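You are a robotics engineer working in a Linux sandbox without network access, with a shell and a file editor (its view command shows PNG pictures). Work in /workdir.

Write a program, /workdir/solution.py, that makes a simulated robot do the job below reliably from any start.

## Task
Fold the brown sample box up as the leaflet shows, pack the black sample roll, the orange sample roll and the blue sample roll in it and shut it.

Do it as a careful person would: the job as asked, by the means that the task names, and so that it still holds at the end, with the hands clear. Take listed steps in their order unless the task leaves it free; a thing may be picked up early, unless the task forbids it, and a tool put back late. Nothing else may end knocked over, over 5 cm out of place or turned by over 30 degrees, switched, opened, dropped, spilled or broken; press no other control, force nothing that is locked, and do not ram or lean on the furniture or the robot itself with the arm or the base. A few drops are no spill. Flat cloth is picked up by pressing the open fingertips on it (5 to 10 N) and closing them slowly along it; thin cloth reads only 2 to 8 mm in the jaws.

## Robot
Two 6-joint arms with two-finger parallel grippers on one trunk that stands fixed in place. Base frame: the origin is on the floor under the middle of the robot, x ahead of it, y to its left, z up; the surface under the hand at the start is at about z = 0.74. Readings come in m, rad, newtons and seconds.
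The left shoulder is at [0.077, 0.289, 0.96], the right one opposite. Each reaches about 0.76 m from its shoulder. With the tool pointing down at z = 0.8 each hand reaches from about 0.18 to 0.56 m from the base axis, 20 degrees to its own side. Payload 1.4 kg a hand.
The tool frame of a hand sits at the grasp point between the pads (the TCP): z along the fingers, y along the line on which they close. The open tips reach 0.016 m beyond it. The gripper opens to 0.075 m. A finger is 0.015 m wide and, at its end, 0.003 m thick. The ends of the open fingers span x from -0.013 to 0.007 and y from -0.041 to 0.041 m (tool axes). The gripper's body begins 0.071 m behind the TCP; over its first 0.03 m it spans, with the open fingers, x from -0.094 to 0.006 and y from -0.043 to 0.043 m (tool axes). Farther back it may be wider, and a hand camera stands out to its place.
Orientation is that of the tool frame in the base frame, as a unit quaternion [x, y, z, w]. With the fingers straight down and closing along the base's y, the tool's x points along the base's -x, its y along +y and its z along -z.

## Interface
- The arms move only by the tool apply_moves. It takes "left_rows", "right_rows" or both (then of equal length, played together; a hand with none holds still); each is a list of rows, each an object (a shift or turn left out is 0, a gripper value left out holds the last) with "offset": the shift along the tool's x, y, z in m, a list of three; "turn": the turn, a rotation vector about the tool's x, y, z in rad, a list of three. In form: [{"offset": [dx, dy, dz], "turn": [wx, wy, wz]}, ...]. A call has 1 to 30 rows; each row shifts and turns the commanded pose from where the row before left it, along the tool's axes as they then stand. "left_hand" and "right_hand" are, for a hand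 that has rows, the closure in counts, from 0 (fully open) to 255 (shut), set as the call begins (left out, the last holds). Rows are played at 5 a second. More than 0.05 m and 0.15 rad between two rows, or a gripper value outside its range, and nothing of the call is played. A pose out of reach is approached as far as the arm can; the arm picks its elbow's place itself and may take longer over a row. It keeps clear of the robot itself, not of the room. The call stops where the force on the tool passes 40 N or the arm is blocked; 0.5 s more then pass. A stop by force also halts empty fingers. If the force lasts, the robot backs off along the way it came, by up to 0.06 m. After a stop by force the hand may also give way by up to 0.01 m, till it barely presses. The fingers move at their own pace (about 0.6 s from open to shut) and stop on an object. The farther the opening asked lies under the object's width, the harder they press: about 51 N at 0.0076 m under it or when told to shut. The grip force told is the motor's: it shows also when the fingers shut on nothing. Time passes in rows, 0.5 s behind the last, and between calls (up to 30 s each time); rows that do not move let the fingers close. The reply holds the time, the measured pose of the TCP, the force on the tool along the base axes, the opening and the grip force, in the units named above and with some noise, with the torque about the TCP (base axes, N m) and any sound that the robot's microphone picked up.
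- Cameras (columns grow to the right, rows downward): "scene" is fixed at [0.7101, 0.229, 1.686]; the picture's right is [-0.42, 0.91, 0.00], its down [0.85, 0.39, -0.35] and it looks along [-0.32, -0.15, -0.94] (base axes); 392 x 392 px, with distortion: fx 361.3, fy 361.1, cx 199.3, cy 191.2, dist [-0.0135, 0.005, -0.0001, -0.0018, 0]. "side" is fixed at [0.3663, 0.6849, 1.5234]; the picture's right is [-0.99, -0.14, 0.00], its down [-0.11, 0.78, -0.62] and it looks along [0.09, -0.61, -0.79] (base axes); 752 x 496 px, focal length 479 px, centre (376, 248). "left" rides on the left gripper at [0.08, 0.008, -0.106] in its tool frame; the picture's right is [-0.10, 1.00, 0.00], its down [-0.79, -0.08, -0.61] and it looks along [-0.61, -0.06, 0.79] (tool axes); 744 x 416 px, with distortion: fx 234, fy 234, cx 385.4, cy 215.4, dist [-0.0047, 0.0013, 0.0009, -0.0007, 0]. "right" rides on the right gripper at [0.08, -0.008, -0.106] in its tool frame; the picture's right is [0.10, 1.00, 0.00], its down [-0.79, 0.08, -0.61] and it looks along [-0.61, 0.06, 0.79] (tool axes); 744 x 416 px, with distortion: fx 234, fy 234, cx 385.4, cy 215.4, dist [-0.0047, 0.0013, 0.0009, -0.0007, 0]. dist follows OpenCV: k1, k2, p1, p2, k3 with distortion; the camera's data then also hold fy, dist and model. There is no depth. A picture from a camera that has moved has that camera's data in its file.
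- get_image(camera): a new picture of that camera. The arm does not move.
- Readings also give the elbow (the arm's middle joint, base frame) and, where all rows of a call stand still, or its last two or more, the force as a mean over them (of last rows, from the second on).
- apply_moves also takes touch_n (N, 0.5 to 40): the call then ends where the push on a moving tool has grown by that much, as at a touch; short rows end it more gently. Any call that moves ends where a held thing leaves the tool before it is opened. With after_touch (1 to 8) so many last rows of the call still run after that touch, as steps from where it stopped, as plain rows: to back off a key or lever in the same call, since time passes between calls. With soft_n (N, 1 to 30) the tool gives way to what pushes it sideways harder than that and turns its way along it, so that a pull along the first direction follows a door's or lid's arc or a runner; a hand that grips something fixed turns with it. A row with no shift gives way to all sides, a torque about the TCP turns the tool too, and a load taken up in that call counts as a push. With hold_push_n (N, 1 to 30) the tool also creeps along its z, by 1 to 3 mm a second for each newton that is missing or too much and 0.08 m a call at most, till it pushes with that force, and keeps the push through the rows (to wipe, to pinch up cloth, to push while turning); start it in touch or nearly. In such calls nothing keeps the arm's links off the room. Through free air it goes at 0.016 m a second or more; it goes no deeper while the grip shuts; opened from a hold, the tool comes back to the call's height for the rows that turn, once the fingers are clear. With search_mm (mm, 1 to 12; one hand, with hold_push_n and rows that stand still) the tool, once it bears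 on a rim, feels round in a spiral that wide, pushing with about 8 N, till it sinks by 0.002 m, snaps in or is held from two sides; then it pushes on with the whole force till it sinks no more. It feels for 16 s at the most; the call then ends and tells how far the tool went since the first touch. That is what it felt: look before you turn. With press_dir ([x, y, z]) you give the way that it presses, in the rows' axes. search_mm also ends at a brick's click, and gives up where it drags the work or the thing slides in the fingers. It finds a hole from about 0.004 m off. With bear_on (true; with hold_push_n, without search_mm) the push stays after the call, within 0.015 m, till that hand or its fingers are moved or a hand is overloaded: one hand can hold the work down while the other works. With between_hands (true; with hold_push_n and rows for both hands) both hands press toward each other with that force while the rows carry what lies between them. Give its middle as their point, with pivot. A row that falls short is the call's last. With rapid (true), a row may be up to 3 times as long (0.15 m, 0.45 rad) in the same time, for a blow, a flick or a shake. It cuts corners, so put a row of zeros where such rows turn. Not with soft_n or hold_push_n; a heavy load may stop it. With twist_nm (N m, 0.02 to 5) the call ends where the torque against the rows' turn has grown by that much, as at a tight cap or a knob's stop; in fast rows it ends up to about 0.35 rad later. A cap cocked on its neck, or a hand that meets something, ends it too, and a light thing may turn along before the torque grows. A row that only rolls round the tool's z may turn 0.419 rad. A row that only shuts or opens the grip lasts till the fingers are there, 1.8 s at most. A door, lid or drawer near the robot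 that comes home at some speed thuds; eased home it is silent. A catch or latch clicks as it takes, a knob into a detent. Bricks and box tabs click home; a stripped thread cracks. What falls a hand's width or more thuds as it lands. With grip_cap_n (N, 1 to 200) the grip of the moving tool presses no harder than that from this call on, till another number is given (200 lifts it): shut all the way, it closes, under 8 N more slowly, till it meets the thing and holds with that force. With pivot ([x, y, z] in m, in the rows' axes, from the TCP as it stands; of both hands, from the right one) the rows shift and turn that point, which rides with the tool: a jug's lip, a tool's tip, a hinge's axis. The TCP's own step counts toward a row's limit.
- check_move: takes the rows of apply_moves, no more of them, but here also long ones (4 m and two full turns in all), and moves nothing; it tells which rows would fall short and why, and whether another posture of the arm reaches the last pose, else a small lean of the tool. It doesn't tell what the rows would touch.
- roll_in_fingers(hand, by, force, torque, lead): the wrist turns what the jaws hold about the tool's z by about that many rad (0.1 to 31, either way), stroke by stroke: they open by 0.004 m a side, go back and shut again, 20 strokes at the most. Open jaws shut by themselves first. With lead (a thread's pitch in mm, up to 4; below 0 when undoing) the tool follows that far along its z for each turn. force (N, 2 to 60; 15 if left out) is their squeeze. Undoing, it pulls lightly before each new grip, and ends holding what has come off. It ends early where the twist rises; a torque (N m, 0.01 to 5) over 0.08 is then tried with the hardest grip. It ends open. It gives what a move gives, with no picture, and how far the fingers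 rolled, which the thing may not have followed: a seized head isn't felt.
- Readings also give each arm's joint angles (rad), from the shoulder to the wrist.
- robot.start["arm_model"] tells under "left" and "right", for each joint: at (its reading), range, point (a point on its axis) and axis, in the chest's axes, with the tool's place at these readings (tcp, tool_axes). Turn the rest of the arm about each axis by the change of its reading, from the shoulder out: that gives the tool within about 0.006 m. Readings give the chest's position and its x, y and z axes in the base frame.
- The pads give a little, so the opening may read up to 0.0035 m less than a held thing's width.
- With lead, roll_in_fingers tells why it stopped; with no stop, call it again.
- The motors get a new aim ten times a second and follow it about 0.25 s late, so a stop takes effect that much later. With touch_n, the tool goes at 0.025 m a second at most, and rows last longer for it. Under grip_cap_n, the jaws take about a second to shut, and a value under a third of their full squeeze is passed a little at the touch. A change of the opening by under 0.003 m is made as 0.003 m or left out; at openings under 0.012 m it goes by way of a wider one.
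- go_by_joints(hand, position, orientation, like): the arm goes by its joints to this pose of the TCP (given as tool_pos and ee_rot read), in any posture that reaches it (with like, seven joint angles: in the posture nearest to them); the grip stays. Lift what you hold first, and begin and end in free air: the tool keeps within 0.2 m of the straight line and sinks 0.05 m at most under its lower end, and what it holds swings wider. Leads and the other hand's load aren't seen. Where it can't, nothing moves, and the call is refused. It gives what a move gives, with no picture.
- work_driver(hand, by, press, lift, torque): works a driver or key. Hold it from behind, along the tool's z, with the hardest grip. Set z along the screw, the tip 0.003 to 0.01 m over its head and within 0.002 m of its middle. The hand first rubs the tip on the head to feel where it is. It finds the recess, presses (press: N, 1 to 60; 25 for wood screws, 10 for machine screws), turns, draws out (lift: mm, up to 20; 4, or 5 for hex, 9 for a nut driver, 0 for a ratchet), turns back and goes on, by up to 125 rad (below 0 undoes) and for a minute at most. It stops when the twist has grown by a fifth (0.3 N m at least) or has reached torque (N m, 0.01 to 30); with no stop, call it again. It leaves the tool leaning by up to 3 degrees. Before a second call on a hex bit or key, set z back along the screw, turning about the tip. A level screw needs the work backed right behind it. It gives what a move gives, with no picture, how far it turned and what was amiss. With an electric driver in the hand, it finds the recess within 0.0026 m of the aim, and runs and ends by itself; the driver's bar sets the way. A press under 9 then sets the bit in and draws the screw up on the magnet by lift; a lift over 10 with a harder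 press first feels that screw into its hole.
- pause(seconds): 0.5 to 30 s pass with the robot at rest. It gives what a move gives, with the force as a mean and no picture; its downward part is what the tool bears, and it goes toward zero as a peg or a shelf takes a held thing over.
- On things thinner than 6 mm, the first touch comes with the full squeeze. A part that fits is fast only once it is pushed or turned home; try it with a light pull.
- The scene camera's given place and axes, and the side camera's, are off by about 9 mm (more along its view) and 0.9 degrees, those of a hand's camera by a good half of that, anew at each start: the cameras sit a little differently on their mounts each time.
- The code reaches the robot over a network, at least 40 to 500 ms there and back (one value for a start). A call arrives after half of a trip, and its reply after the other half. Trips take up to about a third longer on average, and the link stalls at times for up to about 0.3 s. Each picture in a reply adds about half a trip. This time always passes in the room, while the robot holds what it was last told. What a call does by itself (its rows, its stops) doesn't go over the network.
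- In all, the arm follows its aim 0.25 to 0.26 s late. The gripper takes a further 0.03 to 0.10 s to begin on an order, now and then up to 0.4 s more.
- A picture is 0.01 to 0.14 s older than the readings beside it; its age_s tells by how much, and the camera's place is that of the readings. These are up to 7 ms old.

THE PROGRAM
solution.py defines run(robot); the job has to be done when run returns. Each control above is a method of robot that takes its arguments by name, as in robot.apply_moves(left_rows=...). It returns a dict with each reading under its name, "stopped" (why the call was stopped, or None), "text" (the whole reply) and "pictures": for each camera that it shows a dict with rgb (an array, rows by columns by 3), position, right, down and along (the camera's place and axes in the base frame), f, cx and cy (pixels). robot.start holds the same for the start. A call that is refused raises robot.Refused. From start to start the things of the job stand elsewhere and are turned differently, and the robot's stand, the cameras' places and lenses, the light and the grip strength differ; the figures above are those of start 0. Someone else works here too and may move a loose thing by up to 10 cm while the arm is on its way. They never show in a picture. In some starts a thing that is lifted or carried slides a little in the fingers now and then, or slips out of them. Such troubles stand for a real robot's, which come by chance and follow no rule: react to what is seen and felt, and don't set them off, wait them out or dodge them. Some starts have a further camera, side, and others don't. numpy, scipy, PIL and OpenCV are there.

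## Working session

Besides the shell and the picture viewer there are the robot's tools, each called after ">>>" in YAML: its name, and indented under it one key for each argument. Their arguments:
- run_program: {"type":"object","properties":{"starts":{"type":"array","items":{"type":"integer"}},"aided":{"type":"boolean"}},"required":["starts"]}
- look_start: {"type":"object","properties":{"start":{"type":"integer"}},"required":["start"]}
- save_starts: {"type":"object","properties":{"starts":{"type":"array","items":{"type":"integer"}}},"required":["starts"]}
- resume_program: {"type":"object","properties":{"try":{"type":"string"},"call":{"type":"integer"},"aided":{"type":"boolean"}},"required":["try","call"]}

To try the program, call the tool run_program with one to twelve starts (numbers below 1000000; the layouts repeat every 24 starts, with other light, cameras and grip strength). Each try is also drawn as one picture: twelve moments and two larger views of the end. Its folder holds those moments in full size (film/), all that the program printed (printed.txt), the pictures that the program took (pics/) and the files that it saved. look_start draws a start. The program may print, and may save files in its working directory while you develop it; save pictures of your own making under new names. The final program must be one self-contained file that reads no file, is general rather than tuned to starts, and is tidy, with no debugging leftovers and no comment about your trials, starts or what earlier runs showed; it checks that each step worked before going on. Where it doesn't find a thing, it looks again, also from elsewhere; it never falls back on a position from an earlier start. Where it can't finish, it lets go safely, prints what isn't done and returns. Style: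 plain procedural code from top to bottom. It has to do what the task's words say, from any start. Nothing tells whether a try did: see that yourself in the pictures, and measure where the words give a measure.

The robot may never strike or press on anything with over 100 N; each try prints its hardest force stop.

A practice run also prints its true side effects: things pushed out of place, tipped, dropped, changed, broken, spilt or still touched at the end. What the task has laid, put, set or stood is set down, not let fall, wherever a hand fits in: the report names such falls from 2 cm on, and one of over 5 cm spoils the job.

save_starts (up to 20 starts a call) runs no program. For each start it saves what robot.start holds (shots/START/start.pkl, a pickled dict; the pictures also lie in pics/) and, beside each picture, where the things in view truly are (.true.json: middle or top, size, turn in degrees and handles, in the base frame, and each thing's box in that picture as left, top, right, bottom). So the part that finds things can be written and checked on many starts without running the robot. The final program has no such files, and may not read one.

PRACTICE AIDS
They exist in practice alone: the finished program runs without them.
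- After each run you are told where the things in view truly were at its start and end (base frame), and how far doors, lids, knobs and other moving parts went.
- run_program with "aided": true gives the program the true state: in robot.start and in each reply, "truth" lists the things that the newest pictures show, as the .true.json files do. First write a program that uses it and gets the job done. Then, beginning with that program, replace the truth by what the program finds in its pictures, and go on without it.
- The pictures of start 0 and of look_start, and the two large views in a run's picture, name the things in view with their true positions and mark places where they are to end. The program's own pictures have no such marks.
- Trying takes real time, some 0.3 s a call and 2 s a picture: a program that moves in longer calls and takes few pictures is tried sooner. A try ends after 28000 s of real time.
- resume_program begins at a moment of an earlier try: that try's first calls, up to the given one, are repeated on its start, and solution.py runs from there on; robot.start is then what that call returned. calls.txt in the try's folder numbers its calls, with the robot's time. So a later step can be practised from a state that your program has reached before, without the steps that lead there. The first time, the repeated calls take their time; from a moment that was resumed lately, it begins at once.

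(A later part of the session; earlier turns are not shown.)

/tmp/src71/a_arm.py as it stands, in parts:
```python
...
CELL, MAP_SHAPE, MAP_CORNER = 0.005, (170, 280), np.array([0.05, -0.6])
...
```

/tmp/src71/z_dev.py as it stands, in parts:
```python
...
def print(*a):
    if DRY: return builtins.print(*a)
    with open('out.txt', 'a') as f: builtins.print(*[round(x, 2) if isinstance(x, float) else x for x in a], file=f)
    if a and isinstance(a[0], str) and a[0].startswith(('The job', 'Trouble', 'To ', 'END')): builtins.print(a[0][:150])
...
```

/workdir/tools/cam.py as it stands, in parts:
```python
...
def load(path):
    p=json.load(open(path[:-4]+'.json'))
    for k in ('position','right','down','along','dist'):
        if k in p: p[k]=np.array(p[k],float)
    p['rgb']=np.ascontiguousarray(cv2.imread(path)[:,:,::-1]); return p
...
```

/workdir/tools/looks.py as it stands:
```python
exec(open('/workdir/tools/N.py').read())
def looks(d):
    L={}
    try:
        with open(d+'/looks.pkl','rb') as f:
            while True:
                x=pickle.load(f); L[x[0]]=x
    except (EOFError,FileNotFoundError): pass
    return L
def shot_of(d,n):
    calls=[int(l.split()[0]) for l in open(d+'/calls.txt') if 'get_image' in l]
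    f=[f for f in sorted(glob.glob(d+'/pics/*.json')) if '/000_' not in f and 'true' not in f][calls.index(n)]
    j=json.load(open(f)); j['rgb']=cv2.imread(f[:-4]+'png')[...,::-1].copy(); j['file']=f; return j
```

```bash
cd /workdir && head -70 runs/071_start59/out.txt
```

```text
3 t7  survey  box[458,132,-26] e[5,6,0]
6 t7 ready  box[458,132,-26] e[-2,1,0]
  locate black [385,-295,740] e [-3,4,0]
  locate orange [445,-150,740] e [-3,8,0]
  locate blue [335,-125,740] e [-2,5,0]
9 t7 == 1 find the rolls a0 cpu7:  box[458,132,-26] e[-2,1,0]
  see_roll 12 blue [348,-121,726] e [11,9,-14]
  see_roll 15 blue [345,-122,727] e [8,8,-13]
18 t27  pick_roll blue  box[458,132,-26] e[-2,1,0]
29 t41  set_roll_down  box[458,132,-26] e[-2,1,0]
  see_roll 32 orange [459,-154,725] e [11,4,-15]
  see_roll 36 orange [455,-154,730] e [7,4,-10]
39 t54  pick_roll orange  box[458,132,-26] e[-2,1,0]
50 t67  set_roll_down  box[458,132,-26] e[-2,1,0]
  locate black [385,-290,740] e [-3,9,0]
  locate orange [470,-310,740] e [-3,9,0]
  locate blue [310,-375,740] e [2,-19,0]
55 t70 == 2 move the rolls out of the way a0 cpu9:  box[458,132,-26] e[-2,1,0]
66 t90   LOOK False q[0.49, 0.91, 0.91, 0.43, 0.91]  box[457,130,-26] e[-18,-34,17] tip[-42,320,68] w0.0 F[1,0,-2]
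Trouble when trying to fold the side walls up: the box is not where it should be
70 t96  let_all_go  box[457,130,-26] e[-18,-34,17]
73 t100  survey  box[457,130,-26] e[-2,1,0]
84 t118   LOOK False q[0.49, 0.91, 0.91, 0.91, 0.91]  box[457,127,-25] e[-19,-34,17] tip[-41,321,69] w0.0 F[0,0,-1]
Trouble when trying to fold the side walls up: the box is not where it should be
88 t125  let_all_go  box[457,127,-25] e[-19,-34,17]
91 t128  survey  box[457,127,-25] e[-2,1,-1]
101 t145   LOOK False q[0.11, 0.84, 0.82, 0.25, 0.84]  box[452,109,-22] e[-16,-20,14] tip[-41,320,66] w0.0 F[0,0,-2]
Trouble when trying to fold the side walls up: the box is not where it should be
105 t152  let_all_go  box[452,109,-22] e[-16,-20,14]
108 t157  survey  box[452,109,-22] e[-2,2,0]
118 t177  push_blank  box[385,115,-6] e[-4,5,-3] tip[107,175,72] w0.0 F[-1,1,-2]
130 t196  push_blank  box[385,93,-3] e[-13,3,-3] tip[-61,317,66] w0.0 F[4,2,-1]
141 t220  hold_down  box[385,93,-3] e[-3,16,-1] tip[-101,-42,-3] w0.0 F[-3,1,19]
143 t225  see_lift 0.7  box[385,93,-3] e[-3,16,-1] tip[124,21,76] w34.0 F[4,0,0]
150 t236  nudge_blank LS4/1 box[384,95,-2] tilt4 e[-1,-2,-3] tip[127,22,41] w34.0 F[-8,0,0]
152 t238  see_lift 4.4  box[384,95,-2] tilt4 e[-1,-2,-3] tip[124,15,76] w34.0 F[-8,0,1]
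163 t253  heave_edge LS60/1 RS18/-0 BW14/0 box[340,95,-5] tilt62 e[43,-2,0] tip[-6,14,170] w2.1 F[5,-1,2]
170 t279  heave_blank LS34 RS78/87 BW-1 box[379,89,-2] tilt3 e[3,-3,-1] tip[80,27,26] w2.1 F[-1,-1,2]
170 t279  carry_for RS78/87 box[379,89,-2] tilt3 e[3,-3,-1] tip[80,27,26] w2.1 F[-1,-1,2]
175 t308  overbend RS87 RFE-13/0 RBE-14/0 box[384,87,-1] e[-2,-1,-2] tip[81,27,25] w2.1 F[-5,1,0]
176 t311  carry_for  box[491,79,7] e[-1,1,-2] tip[81,27,28] w2.1 F[0,0,0]
179 t314  let_go RFE-13/-6 box[491,79,7] e[0,3,-2] tip[79,45,61] w25.1 F[2,-1,-1]
190 t336  take LS LS45/30 box[493,80,8] e[-6,0,-5] tip[-95,-2,16] w2.1 F[0,0,0]
193 t342  carry_for LS87/95 box[434,72,43] tilt4 e[-19,8,-3] tip[-79,-13,22] w2.1 F[1,-2,1]
198 t370  overbend LS97/95 LFE-16/1 LBE-16/1 box[425,76,42] tilt3 e[-10,4,-2] tip[-79,-5,16] w2.1 F[0,-5,-2]
199 t373  carry_for LS95/88 box[413,73,-2] tilt3 e[2,7,-3] tip[-79,-6,19] w2.1 F[1,-1,0]
202 t376  let_go LS89 box[413,73,-2] e[2,-7,-2] tip[-80,23,73] w25.1 F[-1,1,-2]
205 t383  overlook  box[413,73,-2] e[-5,-1,-3] tip[6,-8,124] w75.0 F[-2,0,-1]
205 t383 == 3 fold the side walls up a3 cpu29: LS89/93 RS86 LFE-16 RFE-13/-12 LBE-16 RBE-14 box[413,73,-2] e[-5,-1,-3]
212 t398  hold_down  box[413,73,-2] e[-1,10,-1] tip[-5,-114,2] w0.0 F[0,-1,21]
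221 t411  take LBE LBE-1/-16 box[410,73,-1] e[-5,-7,-4] tip[-88,111,18] w2.1 F[0,1,0]
227 t436  overbend LBE90/151 box[411,74,-2] e[-8,-8,-2] tip[-48,84,17] w2.1 F[0,0,0]
230 t439  let_go  box[411,74,-2] e[-6,-4,-1] tip[-46,81,58] w25.1 F[0,0,-1]
240 t453  take RBE RBE4/-13 box[413,75,-3] e[-2,-1,-1] tip[86,112,17] w2.1 F[0,-1,2]
246 t478  overbend RBE90/149 box[411,76,-2] e[-2,1,-2] tip[54,82,23] w2.1 F[2,-2,0]
249 t481  let_go  box[411,76,-2] e[-2,-2,-3] tip[37,87,60] w25.1 F[5,-2,-2]
255 t493  overlook  box[411,76,-2] e[-4,15,-2] tip[-51,-1,108] w75.0 F[1,1,0]
255 t493 == 4 fold the back ears in a0 cpu34: LS89 RS85 LFE-16 RFE-13 LBE89/91 RBE90/92 box[411,76,-2] e[-4,15,-2]
265 t512  take LS  box[410,76,-1] e[-3,-14,-3] tip[-82,31,19] w2.1 F[-1,0,0]
266 t515  carry_for  box[370,-3,18] e[-5,-17,-3] tip[-82,32,21] w2.1 F[0,1,2]
269 t518  let_go  box[370,-3,18] e[-7,-15,-3] tip[-82,30,61] w29.9 F[2,-3,-2]
275 t530  hold_down  box[370,-3,18] e[-5,-6,-3] tip[-6,120,0] w0.0 F[0,1,19]
284 t542  take LFE LFE2/-15 box[365,-5,15] e[5,6,2] tip[-89,-112,17] w2.1 F[0,0,-1]
290 t568  overbend LFE86/142 box[367,-6,16] e[-2,11,0] tip[-50,-88,15] w2.1 F[5,1,-4]
293 t570  let_go  box[367,-6,16] e[-1,7,0] tip[-45,-83,63] w25.1 F[4,1,-3]
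303 t585  take RFE RFE4/-12 box[371,-6,18] e[-3,11,-2] tip[87,-111,17] w2.1 F[1,0,0]
309 t610  overbend RFE86/145 box[371,-6,17] e[-2,13,0] tip[56,-86,21] w2.1 F[6,1,0]
312 t613  let_go  box[371,-6,17] e[1,14,-1] tip[40,-88,63] w25.1 F[3,1,-1]
318 t624  overlook  box[371,-6,17] e[-4,-8,-2] tip[10,-31,127] w74.5 F[-1,3,0]
318 t624 == 5 fold the front ears in a0 cpu40: LS87 RS86 LFE86/84 RFE86/84 LBE89 RBE90 FW1/3 box[371,-6,17] e[-4,-8,-2]
```

```bash
cd /workdir && cat tools/lg2.py; cat tools/N.py | head -40; cat shots/14/pics/000_scene.true.json | head -c 1500
```

```text
exec(open('/workdir/tools/looks.py').read())
now.inside=now.apart=np.ones(MAP_SHAPE)
W=sys.argv[4].split(',') if len(sys.argv)>4 else SH.values()
d=rundir(int(sys.argv[1].split(":")[0]),"start"+sys.argv[1].split(":")[1]); L=looks(d)
i=lambda v:str(np.round(v).astype(int).tolist()).replace(' ','')
now.seen={}; now.slant={}; B0={}
for n,name,r,c,TR in readlog(d):
    if n in L and L[n][7]: h=L[n][1]; now.seen[h]=L[n][9]; now.slant[h]=L[n][11][h]; B0[h]=tbox(TR)
    if int(sys.argv[2])<=n<=int(sys.argv[3]):
        if n in L: print(n,'look',L[n][1],L[n][7],'q%.2f'%max(L[n][10]),' '.join(f'{SH[k]}{v:.0f}' for k,v in L[n][8].items() if SH[k] in W))
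        if 'left_tool_pos' not in r: continue
        now.reply=r; B=tbox(TR); s=''
        for h in SIGN:
            if len(sys.argv)>5 and h!=sys.argv[5]: continue
            M=inverse(B)@B0[h]; T=M@in_box(h); C=M@inverse(now.seen[h])@tilt(-now.slant[h],carried(c[h],TIP))@c[h]
            s+=f" {h[0].upper()}{i(carried(T,TIP)*1000)} c{i((carried(C,TIP)-carried(T,TIP))*1000)} F{i(B[:3,:3].T@r[h+'_contact_force'])}"+(f" {i(ypr(T))} w{opening(h)*1000:.0f}" if len(sys.argv)>5 else '')
        print(n,s,'B',i(place_of(B)*[1000,1000,1]),' '.join(f'{SH[k]}{v:.0f}' for k,v in tfolds(TR).items() if abs(v)>2 and SH[k] in W),(r['stopped'] or '')[:12])
import sys,glob,pickle,json
sys.path.insert(0,'/workdir/tools')
exec(''.join(open(f).read() for f in sorted(glob.glob('/workdir/src/[a-y]_*.py'))))
np.set_printoptions(precision=3,suppress=True,linewidth=200)
SH={'left side':'LS','right side':'RS','left front ear':'LFE','right front ear':'RFE','left back ear':'LBE','right back ear':'RBE','front wall':'FW','wall top':'WT','inner wall':'IW','back wall':'BW','lid':'LID','lid flap':'FL','left lid wing':'LW','right lid wing':'RW'}
def lying(*p): return lying_at(p)
def yaw_of(T): return place_of(T)[2]
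def rundir(n,s=''): return sorted(glob.glob(f'/workdir/runs/{n:03d}_*{s}'))[0]
def readlog(d):
    out=[]
    with open(d+'/log.pkl','rb') as f:
        while True:
            try: out.append(pickle.load(f))
            except EOFError: return out
def ypr(T):
    M=T[:3,:3]*[-1,1,-1]; return np.degrees([np.arctan2(-M[0,1],M[1,1]),-np.arctan2(-M[2,0],M[2,2]),np.arcsin(M[2,1])])
def tbox(TR): return lying(*TR['']['centre'][:2],TR['']['yaw'])
def tfolds(TR): return {k:TR[k]['now'] if k in TR else 0 for k in SH}
def tile(I,c,name='a'):
    while len(I)%c: I.append(0*I[0])
    cv2.imwrite(f'/workdir/v/{name}.png',np.vstack([np.hstack(I[i:i+c]) for i in range(0,len(I),c)]))
def maps(): return {**pickle.load(open('/workdir/tools/maps0.pkl','rb')),**pickle.load(open('/workdir/tools/maps1.pkl','rb'))}
{"time_s": 0.0, "things": [{"name": "brown sample box", "centre": [0.496, 0.073, 0.741], "size": [0.163, 0.173, 0.003], "yaw": 6.0, "tilt": 0, "foot_top_z": [0.74, 0.743], "box": [182, 181, 256, 253]}, {"name": "black sample roll", "centre": [0.59, -0.169, 0.752], "size": [0.052, 0.051, 0.025], "yaw": 157.0, "tilt": 0, "foot_top_z": [0.74, 0.765], "box": [239, 138, 255, 154]}, {"name": "brown sample box inside", "top": [0.496, 0.075, 0.743], "size": [0.136, 0.136], "yaw": 6.0}, {"name": "orange sample roll", "centre": [0.405, -0.171, 0.752], "size": [0.052, 0.051, 0.025], "yaw": -105.0, "tilt": 0, "foot_top_z": [0.74, 0.765], "box": [281, 173, 299, 187]}, {"name": "blue sample roll", "centre": [0.697, -0.119, 0.752], "size": [0.052, 0.051, 0.025], "yaw": -163.0, "tilt": 0, "foot_top_z": [0.74, 0.765], "box": [207, 128, 222, 144]}, {"name": "brown sample box left back ear", "centre": [0.385, 0.167, 0.741], "handles": [[0.392, 0.184, 0.741]], "moves": "turns", "axis": [1.0, 0.1, 0.0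], "pivot": [0.387, 0.146, 0.741], "now": 0.0, "shut_open": [90.0, 0.0], "box": [216, 253, 234, 270]}, {"name": "brown sample box left side", "centre": [0.396, 0.063, 0.741], "moves": "turns", "axis": [-0.1, 1.0, 0.0], "pivot": [0.415, 0.065, 0.741], "now": 0.0, "shut_open": [90.0, 0.0], "box": [224, 211, 264, 261]}, {"name": "brown sample box left front ear", "centre": [0.406, -0.043, 0.741], "handles": [[0.416, -0.06, 0.741]], "moves": "turns", "axis": [-1.0, -0.1, 0.0], "pivot": [0.403, -0.02, 0.7
```

```bash
cd /workdir && python3 tools/lg2.py 71:59 56 66 LS left; python3 tools/lg2.py 71:59 56 66 LS right | tail -12;  python3 tools/lg2.py 71:62 100 108 LS right
```

```text
Traceback (most recent call last):
  File "/workdir/tools/lg2.py", line 15, in <module>
    M=inverse(B)@B0[h]; T=M@in_box(h); C=M@inverse(now.seen[h])@tilt(-now.slant[h],carried(c[h],TIP))@c[h]
                 ~~^^^
KeyError: 'left'
Traceback (most recent call last):
  File "/workdir/tools/lg2.py", line 15, in <module>
    M=inverse(B)@B0[h]; T=M@in_box(h); C=M@inverse(now.seen[h])@tilt(-now.slant[h],carried(c[h],TIP))@c[h]
                 ~~^^^
KeyError: 'right'
Traceback (most recent call last):
  File "/workdir/tools/lg2.py", line 15, in <module>
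    M=inverse(B)@B0[h]; T=M@in_box(h); C=M@inverse(now.seen[h])@tilt(-now.slant[h],carried(c[h],TIP))@c[h]
                 ~~^^^
KeyError: 'right'
```

```bash
cd /workdir && sed -i "s/            if len(sys.argv)>5 and h!=sys.argv\[5\]: continue/            if len(sys.argv)>5 and h!=sys.argv[5] or h not in B0: continue/" tools/lg2.py && python3 tools/lg2.py 71:59 56 130 LS left | cut -c1-150 | awk 'NF>3' | head -70; python3 tools/lg2.py 71:62 100 108 LS right
```

```text
58 look left True q0.90 LS0
59  L[-42,339,7] c[2,3,5] F[3,2,0] [1,19,-1] w0 B [458,132,-26]  
60  L[-41,342,11] c[3,3,7] F[-2,-4,-1] [0,20,0] w0 B [458,132,-26]  
61  L[-39,343,12] c[2,3,6] F[1,1,-1] [0,20,0] w0 B [458,132,-26]  
62 look left True q0.82 LS0
63  L[-118,258,1] c[-24,-26,-17] F[2,4,2] [19,24,2] w0 B [457,130,-26]  
64  L[-130,243,1] c[-25,-26,-17] F[3,3,2] [20,24,2] w0 B [457,130,-26]  
65  L[-133,242,68] c[3,1,3] F[1,0,-2] [20,24,1] w0 B [457,130,-26]  
66 look left False q0.91 LS0
67  L[-133,242,68] c[3,1,3] F[1,-1,-1] [20,24,2] w0 B [457,130,-26]  
68  L[-133,242,68] c[0,0,0] F[1,0,0] [20,24,2] w0 B [457,130,-26]  
69  L[-133,242,68] c[1,0,0] F[2,0,-1] [20,24,2] w25 B [457,130,-26]  
70  L[-154,233,135] c[2,0,3] F[-1,0,-1] [20,23,2] w25 B [457,130,-26]  
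71  L[-260,130,188] c[0,-1,-1] F[0,0,2] [29,-4,0] w25 B [457,130,-26]  
72  L[-260,128,188] c[1,0,-1] F[0,0,1] [29,-4,-1] w25 B [457,130,-26]  
74  L[-260,128,188] c[1,0,-1] F[0,-1,1] [29,-4,-1] w0 B [457,130,-26]  
75  L[-39,335,47] c[0,-1,-4] F[5,5,0] [2,20,0] w0 B [457,130,-26]  
76 look left True q0.89 LS1
77  L[-41,341,14] c[1,2,-2] F[-1,-1,1] [0,20,0] w0 B [457,130,-26]  
78  L[-41,343,12] c[3,1,-2] F[0,-2,0] [0,20,0] w0 B [457,130,-26]  
79  L[-39,345,12] c[2,-1,-2] F[5,5,0] [0,21,0] w0 B [457,130,-26]  
80 look left True q0.82 LS1
81  L[-114,261,2] c[-26,-25,-17] F[3,4,1] [19,24,2] w0 B [457,127,-25]  
82  L[-127,248,2] c[-27,-27,-17] F[3,3,2] [19,24,2] w0 B [457,127,-25]  
83  L[-129,246,69] c[2,1,2] F[0,0,-1] [19,24,2] w0 B [457,127,-25]  
84 look left False q0.91 LS1
85  L[-129,246,69] c[2,1,2] F[1,0,0] [19,24,2] w0 B [457,127,-25]  
86  L[-129,246,69] c[0,0,0] F[1,1,-1] [19,24,2] w0 B [457,127,-25]  
87  L[-129,246,69] c[0,0,0] F[0,0,-1] [19,24,2] w25 B [457,127,-25]  
88  L[-150,236,136] c[2,2,3] F[1,0,-1] [19,23,2] w25 B [457,127,-25]  
89  L[-257,137,187] c[-2,1,1] F[-1,1,3] [27,-4,0] w25 B [457,127,-25]  
90  L[-257,137,188] c[-1,1,0] F[0,1,0] [27,-4,-1] w25 B [457,127,-25]  
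92  L[-258,137,188] c[-1,1,0] F[0,0,0] [28,-4,0] w0 B [457,127,-25]  
93  L[-34,336,47] c[-1,-1,-3] F[2,1,2] [91,28,0] w0 B [457,127,-25]  
94 look left True q0.84 LS1
95  L[-41,341,13] c[1,2,-1] F[0,-1,1] [90,28,0] w0 B [457,127,-25]  
96  L[-40,343,13] c[0,1,-2] F[-6,-4,1] [90,28,0] w0 B [457,127,-25]  
97 look left True q0.85 LS1
98  L[-106,278,-1] c[-22,-21,-13] F[-1,1,4] [108,29,-4] w0 B [452,109,-22]  
99  L[-119,267,-1] c[-24,-21,-13] F[4,3,2] [108,29,-4] w0 B [452,109,-22]  
100  L[-122,265,66] c[3,2,3] F[0,0,-2] [108,29,-4] w0 B [452,109,-22]  
101 look left False q0.84 LS1
102  L[-122,266,66] c[3,1,3] F[0,0,0] [108,29,-4] w0 B [452,109,-22]  
103  L[-123,265,65] c[1,0,1] F[2,1,0] [108,29,-4] w0 B [452,109,-22]  
104  L[-123,265,65] c[1,0,1] F[0,-1,0] [108,29,-4] w25 B [452,109,-22]  
105  L[-122,242,130] c[3,0,3] F[1,0,0] [108,28,-4] w25 B [452,109,-22]  
106  L[-252,171,186] c[0,-1,2] F[1,1,0] [25,-2,-1] w25 B [452,109,-22]  
107  L[-252,171,186] c[0,-1,2] F[0,1,0] [25,-2,-1] w25 B [452,109,-22]  
109  L[-253,171,186] c[0,-1,2] F[0,1,0] [25,-2,-1] w0 B [452,109,-22]  
110  L[138,185,48] c[0,-2,-4] F[1,1,1] [-87,10,20] w0 B [452,109,-22]  
111 look left True q0.86 LS0
112  L[130,179,14] c[2,1,-2] F[-7,-3,2] [-90,10,20] w0 B [452,109,-22]  
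113  L[133,181,13] c[1,0,-3] F[-2,-1,1] [-90,10,20] w0 B [452,109,-22]  
114 look left True q0.84 LS0
115  L[105,171,5] c[-36,-2,-25] F[5,1,3] [-85,10,23] w0 B [395,115,-8]  
116  L[103,171,4] c[-38,-1,-25] F[5,0,2] [-85,10,23] w0 B [386,115,-7]  
117  L[106,167,72] c[2,2,2] F[-1,1,-2] [-86,10,23] w0 B [385,115,-6]  
118 look left True q0.82 LS0
119  L[-40,342,47] c[0,1,-2] F[-5,-3,0] [0,-15,0] w0 B [385,115,-6]  
120 look left True q0.89 LS1
121  L[-38,342,13] c[-2,0,-1] F[1,0,0] [0,-15,0] w0 B [385,115,-6]  
122  L[-41,342,11] c[0,1,0] F[4,1,-1] [0,-15,0] w0 B [385,115,-6]  
123  L[-41,341,11] c[1,2,1] F[0,0,0] [0,-15,0] w0 B [385,115,-6]  
124 look left True q0.89 LS1
125  L[-39,332,1] c[-38,-41,-13] F[2,4,8] [7,-5,7] w0 B [385,115,-6]  
126  L[-49,315,1] c[-67,-50,-13] F[6,7,8] [7,0,8] w0 B [385,103,-5]  
127  L[-56,315,1] c[-85,-50,-13] F[9,5,9] [6,4,8] w0 B [385,95,-4]  
128  L[-55,317,2] c[-98,-49,-13] F[12,4,10] [5,6,9] w0 B [385,94,-3]  
129  L[-56,315,68] c[1,3,3] F[4,2,-1] [5,6,9] w0 B [385,93,-3]  
130 look left True q0.91 LS1
100  B [423,64,28]  
101  B [423,64,28]  
102  B [423,64,28]  
103 look right True q0.83 LS-1
104  R[-93,-30,17] c[-1,0,-2] F[1,-1,2] [88,14,-14] w0 B [423,64,28]  
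105  R[-96,-30,14] c[0,0,-1] F[-1,0,1] [88,15,-14] w0 B [423,64,28]  
106  R[-94,-29,15] c[0,0,0] F[2,0,0] [89,14,-14] w0 B [423,64,28]  
107  R[-256,315,-44] c[-2,-4,0] F[0,1,-1] [-1,11,-2] w0 B [473,321,117]  
108  R[-256,314,-44] c[-2,-3,0] F[1,1,0] [-1,11,-2] w0 B [473,321,117]  
```

```bash
cd /workdir && cat > /tmp/ins.py <<'EOF'
exec(open('/workdir/tools/N.py').read())
import os
I=[]
for d in sorted(glob.glob('/workdir/runs/071_*')):
    S=pickle.load(open(d+'/state_1.pkl','rb'))[1]
    ins=S['inside']
    # near edge x at several y
    xs=[]
    for y in (-0.3,-0.15,0,0.1,0.2,0.3):
        j=int((y+0.6)/CELL); col=ins[:,j]; k=np.nonzero(col>0)[0]
        xs.append(0.05+CELL*k.min() if len(k) else np.nan)
    print(d[-7:],np.round(xs,3))
EOF
python3 /tmp/ins.py
```

```text
start50 [0.295 0.295 0.295 0.295 0.295 0.295]
start51 [0.26  0.26  0.255 0.255 0.255 0.255]
start53 [0.225 0.22  0.22  0.22  0.22  0.22 ]
start55 [0.25  0.245 0.24  0.24  0.235 0.235]
start56 [0.24  0.245 0.245 0.245 0.245 0.245]
start58 [0.3   0.3   0.3   0.3   0.3   0.305]
start59 [0.2   0.2   0.195 0.195 0.2   0.205]
start62 [0.34  0.335 0.335 0.335 0.335 0.335]
start64 [0.205 0.2   0.2   0.2   0.2   0.2  ]
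start68 [0.245 0.25  0.25  0.25  0.255 0.255]
start69 [0.21  0.205 0.205 0.205 0.205 0.205]
start71 [0.26 0.26 0.26 0.26 0.26 0.26]
```

```bash
cd /workdir && cat src/c_see.py
```

```text
# ------------------------------------------------------------------ pictures

MAT_TINT = np.array([-0.23, 0.16])
FINGER = np.array([(.006, 0, .016), (-.005, 0, .016), (.006, .0025, .016), (-.005, .0025, .016), (.007, .008, -.014),
                   (.008, .026, -.056), (.008, 0, -.056), (-.052, 0, -.032), (-.052, .012, -.032), (-.052, .026, -.056),
                   (-.052, 0, -.056)])
GRIPPER_BODY = np.array([(x, y, z) for x in (-.094, .008) for y in (-.045, .045) for z in (-.067, -.16)])


def ramp(values, zero, one):
    return np.clip((values - zero) / (one - zero), 0, 1)


def view_of(camera, shot=None):
    """A picture with its camera. Tint and light are told against the green mat's, as the camera first showed it."""
    shot = shot or now.robot.get_image(camera=camera)['pictures'][camera]
    colour = np.log(cv2.GaussianBlur(shot['rgb'].astype(np.float32), (0, 0), 0.8) + 2)
    tint, light = -np.diff(colour, axis=2), colour.mean(2)
    if camera not in now.cast:
        green = (tint[..., 0] < -0.1) & (tint[..., 1] > 0)
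        now.cast[camera] = np.float32(np.median(tint[green], 0) - MAT_TINT), np.median(light[green])
    tint, light = tint - now.cast[camera][0], light - now.cast[camera][1]
    red, yellow = tint[..., 0], tint[..., 1]
    card = ramp(red, 0.03, 0.11) * ramp(yellow, 0.13, 0.2) * ramp(red, 0.48, 0.38) * ramp(light, -2.2, -1.6)
    mat = ramp(red, -0.05, -0.12) * ramp(yellow, 0, 0.07) * ramp(light, -2.2, -1.6)
    grey = np.log(np.exp(light) + 0.15)
    grain = np.sqrt(cv2.cornerMinEigenVal(grey, 5).clip(0))
    return SimpleNamespace(
        pose=pose_of(shot['position'], np.c_[shot['right'], shot['down'], shot['along']]),
        focus=np.array([shot['f'], shot.get('fy', shot['f'])]), middle=np.array([shot['cx'], shot['cy']]),
        bend=np.array(shot.get('dist', np.zeros(5))), tint=tint, light=light, grey=grey, card=card, mat=mat,
        other=np.maximum(mat, (1 - card) * ramp(light, -0.5, -0.2)), clear=np.ones_like(light),
        grain=cv2.GaussianBlur(grain, (0, 0), 1))


def project(view, points):
    local = (points - view.pose[:3, 3]) @ view.pose[:3, :3]
    flat = local[..., :2] / np.maximum(local[..., 2:], 1e-3)
    square = np.minimum((flat ** 2).sum(-1, keepdims=True), 4)
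    skew = view.bend[[3, 2]]
    flat = flat * (1 + view.bend[0] * square + view.bend[1] * square ** 2 + 2 * flat @ skew[:, None]) + square * skew
    return flat * view.focus + view.middle


def sample(image, pixels):
    """The image's values at these pixels; 0 outside it."""
    rows = np.float32(np.clip(pixels, -9, 9999).reshape(-1, 2))
    rows = np.resize(rows, (len(rows) // 1000 + 1, 1000, 2))
    values = cv2.remap(image, rows, None, cv2.INTER_LINEAR).reshape(-1, *image.shape[2:])
    return values[:pixels.size // 2].reshape(pixels.shape[:-1] + image.shape[2:])


def blot(view, image, points, grow=0):
    """Set the image to 0 where a convex body is, given by its corners."""
    points = points[(points - view.pose[:3, 3]) @ view.pose[:3, 2] > 0.01]
    if len(points):
        outline = cv2.convexHull(np.int32(np.clip(project(view, points), -9999, 9999)))
        cv2.fillConvexPoly(image, outline, 0)
        cv2.polylines(image, [outline], True, 0, 2 * grow + 1)


def gripper_parts(pose, width):
    return [carried(pose, part) for part in (GRIPPER_BODY, FINGER + Y * width / 2, (FINGER + Y * width / 2) * [1, -1, 1])]


def holds_roll(hand):
    return 0.042 < opening(hand) < 0.056 and now.reply[hand + '_grasp_force'] > 5


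def hide_arms(view, camera):
    """Mark where the picture shows the robot itself."""
    ball = Rotation.create_group('O').apply([0.95, 0.45, 0.2])
    for hand in SIGN:
        for part in gripper_parts(reading(hand), opening(hand)):
            blot(view, view.clear, part, 3 if hand == camera else 8)
        if holds_roll(hand):
            blot(view, view.clear, carried(reading(hand), 0.7 * TIP) + 0.033 * ball)
        if hand != camera:
            wrist, knuckle, _, elbow = posture(hand, reading(hand))[2][-4:]
            for link in ((wrist, knuckle), (knuckle, elbow), (elbow, arm_base(hand))):
                blot(view, view.clear, np.vstack([end + 0.055 * ball for end in link]))


def find_tips(hand, view):
    """How far the fingers lie, along the tool's axes, from where the camera's given place puts them."""
    marks = [((.006, .00255 + .181 * up, .016 - up), (0, .181, -1), Y) for up in np.arange(.002, .026, .0015)]
    marks += [((x, 0, .0159), X, -Y) for x in np.arange(-.0035, .0045, .001)]
    marks += [((-.0045 - up, 0, .016 - up), X + Z, -Y) for up in np.arange(.002, .014, .0015)]
    marks += [((.006, y, .016), Y, X + Z) for y in (.001, .0013, .0016)]
    points, along, out = np.array(marks).transpose(1, 0, 2)
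    points, along, out = [np.vstack([each, each * [1, -1, 1]]) for each in (points + Y * opening(hand) / 2, along, out)]
    tool = reading(hand)
    across = normals(view, *[carried(tool, points + 0.001 * way) for way in (0, along, out)])
    bright = np.exp(view.light) * (1 + np.linalg.norm(view.tint, axis=2))
    shifts = grid(*[np.arange(-0.015, 0.0151, 0.0012)] * 3)[:, None]
    pixels = project(view, carried(tool, points[::2] + shifts))
    contrast = np.log((sample(bright, pixels + 2 * across[::2]) + 0.05) / (sample(bright, pixels - 2 * across[::2]) + 0.05))
    tips = shifts[np.clip(contrast, -0.5, 0.5).mean(1).argmax(), 0]
    for reach in (4, 2.5, 2):
        pixels, steps = project(view, carried(tool, points + tips)), np.arange(-reach - 1, reach + 1.01, 0.25)
        line = sample(bright, pixels[:, None] + steps[:, None] * across[:, None])
        rise = line[:, 8:] - line[:, :-8]
        rise = np.maximum(rise - 0.6 * np.maximum(rise.max(1, keepdims=True), 0), 0) + 1e-9
        slopes = np.array([((project(view, carried(tool, points + tips + 1e-4 * way)) - pixels) * across).sum(1) / 1e-4
                           for way in np.eye(3)]).T
        tips = tips + robust_step(slopes, rise @ steps[4:-4] / rise.sum(1), 1, [0.4] * 4, np.ones(3), np.zeros(3))[0]
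    return tips


def normals(view, points, along, out):
    """Unit vectors in the picture that cross edges, which run from points to along, toward out."""
    pixels = project(view, points)
    across = (project(view, along) - pixels)[:, ::-1] * [1, -1]
    across *= np.sign(((project(view, out) - pixels) * across).sum(1, keepdims=True))
    return across / (np.linalg.norm(across, axis=1, keepdims=True) + 1e-9)


def robust_step(slopes, gaps, weights, scales, doubts, so_far):
    """Least squares that gives up on gaps much wider than the scales. The step, and the doubts that remain."""
    step = 0 * so_far
    for scale in scales:
        heeded = weights / (1 + ((gaps - slopes @ step) / scale) ** 2)
        spread = np.linalg.inv(slopes.T * heeded @ slopes + np.diag(doubts ** -2.0))
        step = spread @ (slopes.T @ (heeded * gaps) - so_far / doubts ** 2)
    return step, np.sqrt(np.diag(spread))


# ------------------------------------------------------------------ seeing the box

OUTLINE, FLUTES, STEP = range(3)


def edges_in(view, poses):
    """The edges that the camera should see of panels at these poses: outlines, fluted cuts, and steps from card to card."""
    into = inverse(poses)
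    eyes = carried(into, view.pose[:3, 3])
    to_eye = eyes[RIM_PANEL] - RIM
    cut_shown = (to_eye * RIM_OUT).sum(1) > 0
    face = Z * (np.sign(to_eye[:, 2]) * np.where(cut_shown, -CARD / 2, CARD / 2))[:, None]
    middle, edge, along, beside = [on_panels(poses, RIM_PANEL, RIM + way) for way in
                                   (0, face, face + 0.005 * RIM_ALONG, 1.8 * face + 0.0012 * RIM_OUT)]
    rays = carried(into, beside) - eyes[:, None]
    part = (CARD / 2 - eyes[:, None, 2]) / (rays[..., 2] + 1e-12)
    met = (part > 0) & (panel_at(eyes[:, None] + part[..., None] * rays) == np.arange(len(NAMES))[:, None])
    behind = (np.where(met, part, np.inf).min(0) - 1) * np.linalg.norm(to_eye, axis=1)
    across, pixels = normals(view, edge, along, beside), project(view, edge)
    lengths = np.linalg.norm(project(view, along) - pixels, axis=1)
    shown = (behind > 0.003) & (sample(view.clear, pixels) > 0.9) & (lengths > 0.4)
    fluted = FLUTED & cut_shown & (((pixels - project(view, middle)) * across).sum(1) > 0.9) & (lengths > 3)
    kinds, chosen = np.nonzero([shown & np.isinf(behind), shown & fluted, shown & ~fluted & (behind > 0.008) & (behind < 1)])
    points = np.where(kinds[:, None] == FLUTES, middle[chosen], edge[chosen])
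    pixels, across, lengths = project(view, points), across[chosen], lengths[chosen]
    between = pixels[:, None] - pixels
    aside, ahead = (between * across).sum(-1), np.abs((between * across[:, ::-1] * [1, -1]).sum(-1))
    crowd = (ramp(np.abs(aside), 4, 2) * ramp(ahead / lengths, 1, 0) * (kinds[:, None] == kinds)).sum(1)
    return SimpleNamespace(points=points, pixels=pixels, across=across, numbers=RIM_PANEL[chosen], kinds=kinds,
                           weights=np.minimum(lengths / 4, 1) / crowd * np.where(kinds == STEP, 0.6, 1))


def evidence(view, edges, steps):
    """At these steps across each edge: how much the picture bears it out, how sharply, and how much it says no."""
    def at(image, offset):
        return sample(image, edges.pixels[:, None] + (steps + offset)[:, None] * edges.across[:, None])

    inside, outside, grain = at(view.card, -2), at(view.card, 2), at(view.grain, 0)
    flutes = ramp(grain - np.minimum(at(view.grain, 8), at(view.grain, -8)), 0.004, 0.012) * np.maximum(inside, outside)
    change = np.abs(at(view.grey, 1) - at(view.grey, -1))
    step = ramp(change, 0.03, 0.1) * inside * outside
    like = np.choose(edges.kinds[:, None], [inside * at(view.other, 2), flutes, step]) * at(view.clear, 2)
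    sharp = np.choose(edges.kinds[:, None], [np.linalg.norm(at(view.tint, 0.8) - at(view.tint, -0.8), axis=-1), grain, change])
    known = np.maximum(at(view.card, 0), at(view.other, 0))
    unlike = np.choose(edges.kinds[:, None], [np.maximum(outside, at(view.other, -2)), known - flutes, 0.5 * (known - step)])
    return like, sharp, unlike.clip(0)


def fit_box(view, box, folds, doubts, reaches):
    """Draw the box's pose and folds to the edges in the picture, looking for them ever more closely."""
    spread = np.r_[[0.01] * 3, [0.05] * 3, np.radians([doubts[panel] for panel in NAMES[1:]])]
    folds, so_far, left = dict(folds), np.zeros(len(spread)), spread
    for reach in reaches:
        poses = box @ frames(folds)
        edges = edges_in(view, poses)
        steps = np.arange(-reach, reach + 0.1, 1 if reach > 6 else 0.5)
        like, sharp, _ = evidence(view, edges, steps)
        worth = np.where(like > 0.4, sharp * (1 - 0.4 * np.abs(steps) / reach), 0)
        found = (worth.max(1) > 0) & ((edges.kinds != STEP) | (reach < 5))
        if found.sum() < 12:
            break
        points, across = edges.points[found], edges.across[found]
        pull = np.stack([((project(view, points + 1e-5 * way) - edges.pixels[found]) * across).sum(1) / 1e-5
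                         for way in np.eye(3)], 1)
        creases, axes = on_panels(poses, slice(None), CREASES), np.einsum('kij,kj->ki', poses[:, :3, :3], AXES)
        turns = np.einsum('nki,ni->nk', np.cross(axes, points[:, None] - creases), pull) * CARRIES[edges.numbers[found]]
        slopes = np.c_[pull, np.cross(points - box[:3, 3], pull), turns[:, 1:]]
        weights = edges.weights[found] / (0.5 * reach + 0.5) ** 2
        step, left = robust_step(slopes, steps[worth[found].argmax(1)], weights, reach / np.array([1, 2, 4, 4]), spread, so_far)
        so_far += step
        box = pose_of(box[:3, 3] + step[:3], Rotation.from_rotvec(step[3:6]).as_matrix() @ box[:3, :3])
        folds.update({panel: folds[panel] + np.degrees(turn) for panel, turn in zip(NAMES[1:], step[6:])})
    return box, folds, dict(zip(NAMES[1:], np.degrees(left[6:])))


def agreement(view, poses):
    """How many points of panels at these poses the picture bears out, and how many it speaks against."""
    edges = edges_in(view, poses)
    like, _, unlike = evidence(view, edges, np.array([-0.7, 0.7]))
    faces = project(view, on_panels(poses, panel_at(FACE), FACE))
    return edges.weights @ like.max(1), 0.7 * edges.weights @ unlike.min(1) + sample(view.mat, faces) @ sample(view.clear, faces)


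def search_fold(view, box, folds, panel, doubt):
    """The angle of one crease that the picture bears out best, anywhere in its range."""
    angles = np.r_[folds[panel], np.arange(-35 if 'ear' in panel else -4, 125 if 'ear' in panel else 104, 2)]
    worth = [np.subtract(*agreement(view, box @ frames({**folds, panel: angle}))) for angle in angles]
    return angles[np.argmax(worth - np.minimum(((angles - folds[panel]) / doubt) ** 2 / 2, 6))]


def see_box(view, box, folds, doubts):
    """The box's pose and folds in a picture, the doubts that remain, and how well they agree with it (0 to 1)."""
    box, folds, _ = fit_box(view, box, folds, {panel: min(doubts[panel], 6) for panel in doubts}, (40, 25, 14, 8, 5))
    searched = {panel: search_fold(view, box, folds, panel, doubts[panel]) for panel in doubts if doubts[panel] > 7}
    choices = [folds, {**folds, **searched}][:1 + any(abs(searched[panel] - folds[panel]) > 1 for panel in searched)]
    sights = []
    for choice in choices:
        pose, choice, left = fit_box(view, box, choice, doubts, (6, 4, 2.5, 2))
        fitting, against = agreement(view, pose @ frames(choice))
        sights.append((pose, choice, left, fitting / (fitting + against + 10)))
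    return max(sights, key=lambda sight: sight[-1])


def likely_poses(view, boxes, spacing):
    """The few of these poses at which the box would cover most card in the picture, and little else."""
    poses, numbers = frames(now.folds), panel_at(FACE[::5])
    points, facing = on_panels(poses, numbers, FACE[::5]), poses[numbers, :3, 2]
    cover = (view.card - view.other) * view.clear
    worth = []
    for some in np.array_split(boxes, len(boxes) // 2000 + 1):
        rays = points - carried(inverse(some), view.pose[:3, 3])[:, None]
        areas = np.abs((rays * facing).sum(-1)) / np.linalg.norm(rays, axis=-1) ** 3
        worth.extend((sample(cover, project(view, carried(some, points))) * areas).sum(1))
    worth, ends, best = np.array(worth), carried(boxes, [-0.17 * Y, 0.17 * Y]), []
    for _ in range(3):
        best.append(worth.argmax())
        worth[np.linalg.norm(ends - ends[best[-1]], axis=-1).max(1) < spacing] = -np.inf
    return boxes[best]


def find_boxes(view, boxes, spacing=0.055):
    """Sights of the box, as see_box tells them, from the likeliest of these poses."""
    firm = {panel: min(doubt, 6) for panel, doubt in now.doubts.items()}
    sights = [see_box(view, box, now.folds, firm) for box in likely_poses(view, boxes, spacing)]
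    return [see_box(view, max(sights, key=lambda sight: sight[-1])[0], now.folds, now.doubts), *sights]


def find_box(view, places):
    return find_boxes(view, lying_at(places))[0]


# ------------------------------------------------------------------ seeing the rolls

ROLLS = ('black', 'orange', 'blue')
ROLL_RADIUS, ROLL_HEIGHT = 0.026, 0.025
CIRCLE = np.array([heading(angle) for angle in range(0, 360, 15)])


def colour_of(view, roll):
    red, yellow = view.tint[..., 0], view.tint[..., 1]
    black = ramp(view.light, -0.3, -0.5) * ramp(np.hypot(red, yellow), 0.2, 0.12)
    return {'black': black, 'orange': ramp(red, 0.32, 0.42), 'blue': ramp(yellow, -0.15, -0.27) * ramp(red, 0, -0.08)}[roll] * view.clear


def find_roll(view, roll, spots):
    """Which of these spots the roll stands on, and how much it looks like that (0 to 1)."""
    def around(image, radius):
        return sample(image, project(view, spots[:, None] + radius * CIRCLE[::2] + ROLL_HEIGHT * Z))

    colour = colour_of(view, roll)
    alone = np.sort(around(view.clear - colour, 0.036), 1)[:, -7:].mean(1)
    core = around(ramp(view.tint[..., 0], 0.03, 0.1), 0.008).mean(1)
    worth = around(colour, 0.019).mean(1) * alone * (0.3 + 0.7 * core)
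    return spots[worth.argmax()], worth.max()


def fit_roll(view, roll, spot):
    """The roll's foot, in height too, from its outline in a close picture."""
    colour = colour_of(view, roll)
    for reach, gap in ((0.016, 4), (0.005, 1.5)):
        rims = np.vstack([ROLL_RADIUS * CIRCLE, ROLL_RADIUS * CIRCLE + ROLL_HEIGHT * Z])
        rims = rims[cv2.convexHull(np.float32(project(view, spot + rims)), returnPoints=False)[:, 0]]
        across = normals(view, spot + rims, spot + rims + 0.01 * np.cross(Z, rims), spot + 1.1 * (rims - 0.0125 * Z) + 0.0125 * Z)
        spots = spot + grid(*[np.linspace(-reach, reach, 13)] * 3)
        pixels = project(view, spots[:, None] + rims)
        worth = sum(sample(colour, pixels - each * across) - sample(colour, pixels + each * across) for each in (gap, gap / 3))
        spot = spots[worth.sum(1).argmax()]
    return spot
```

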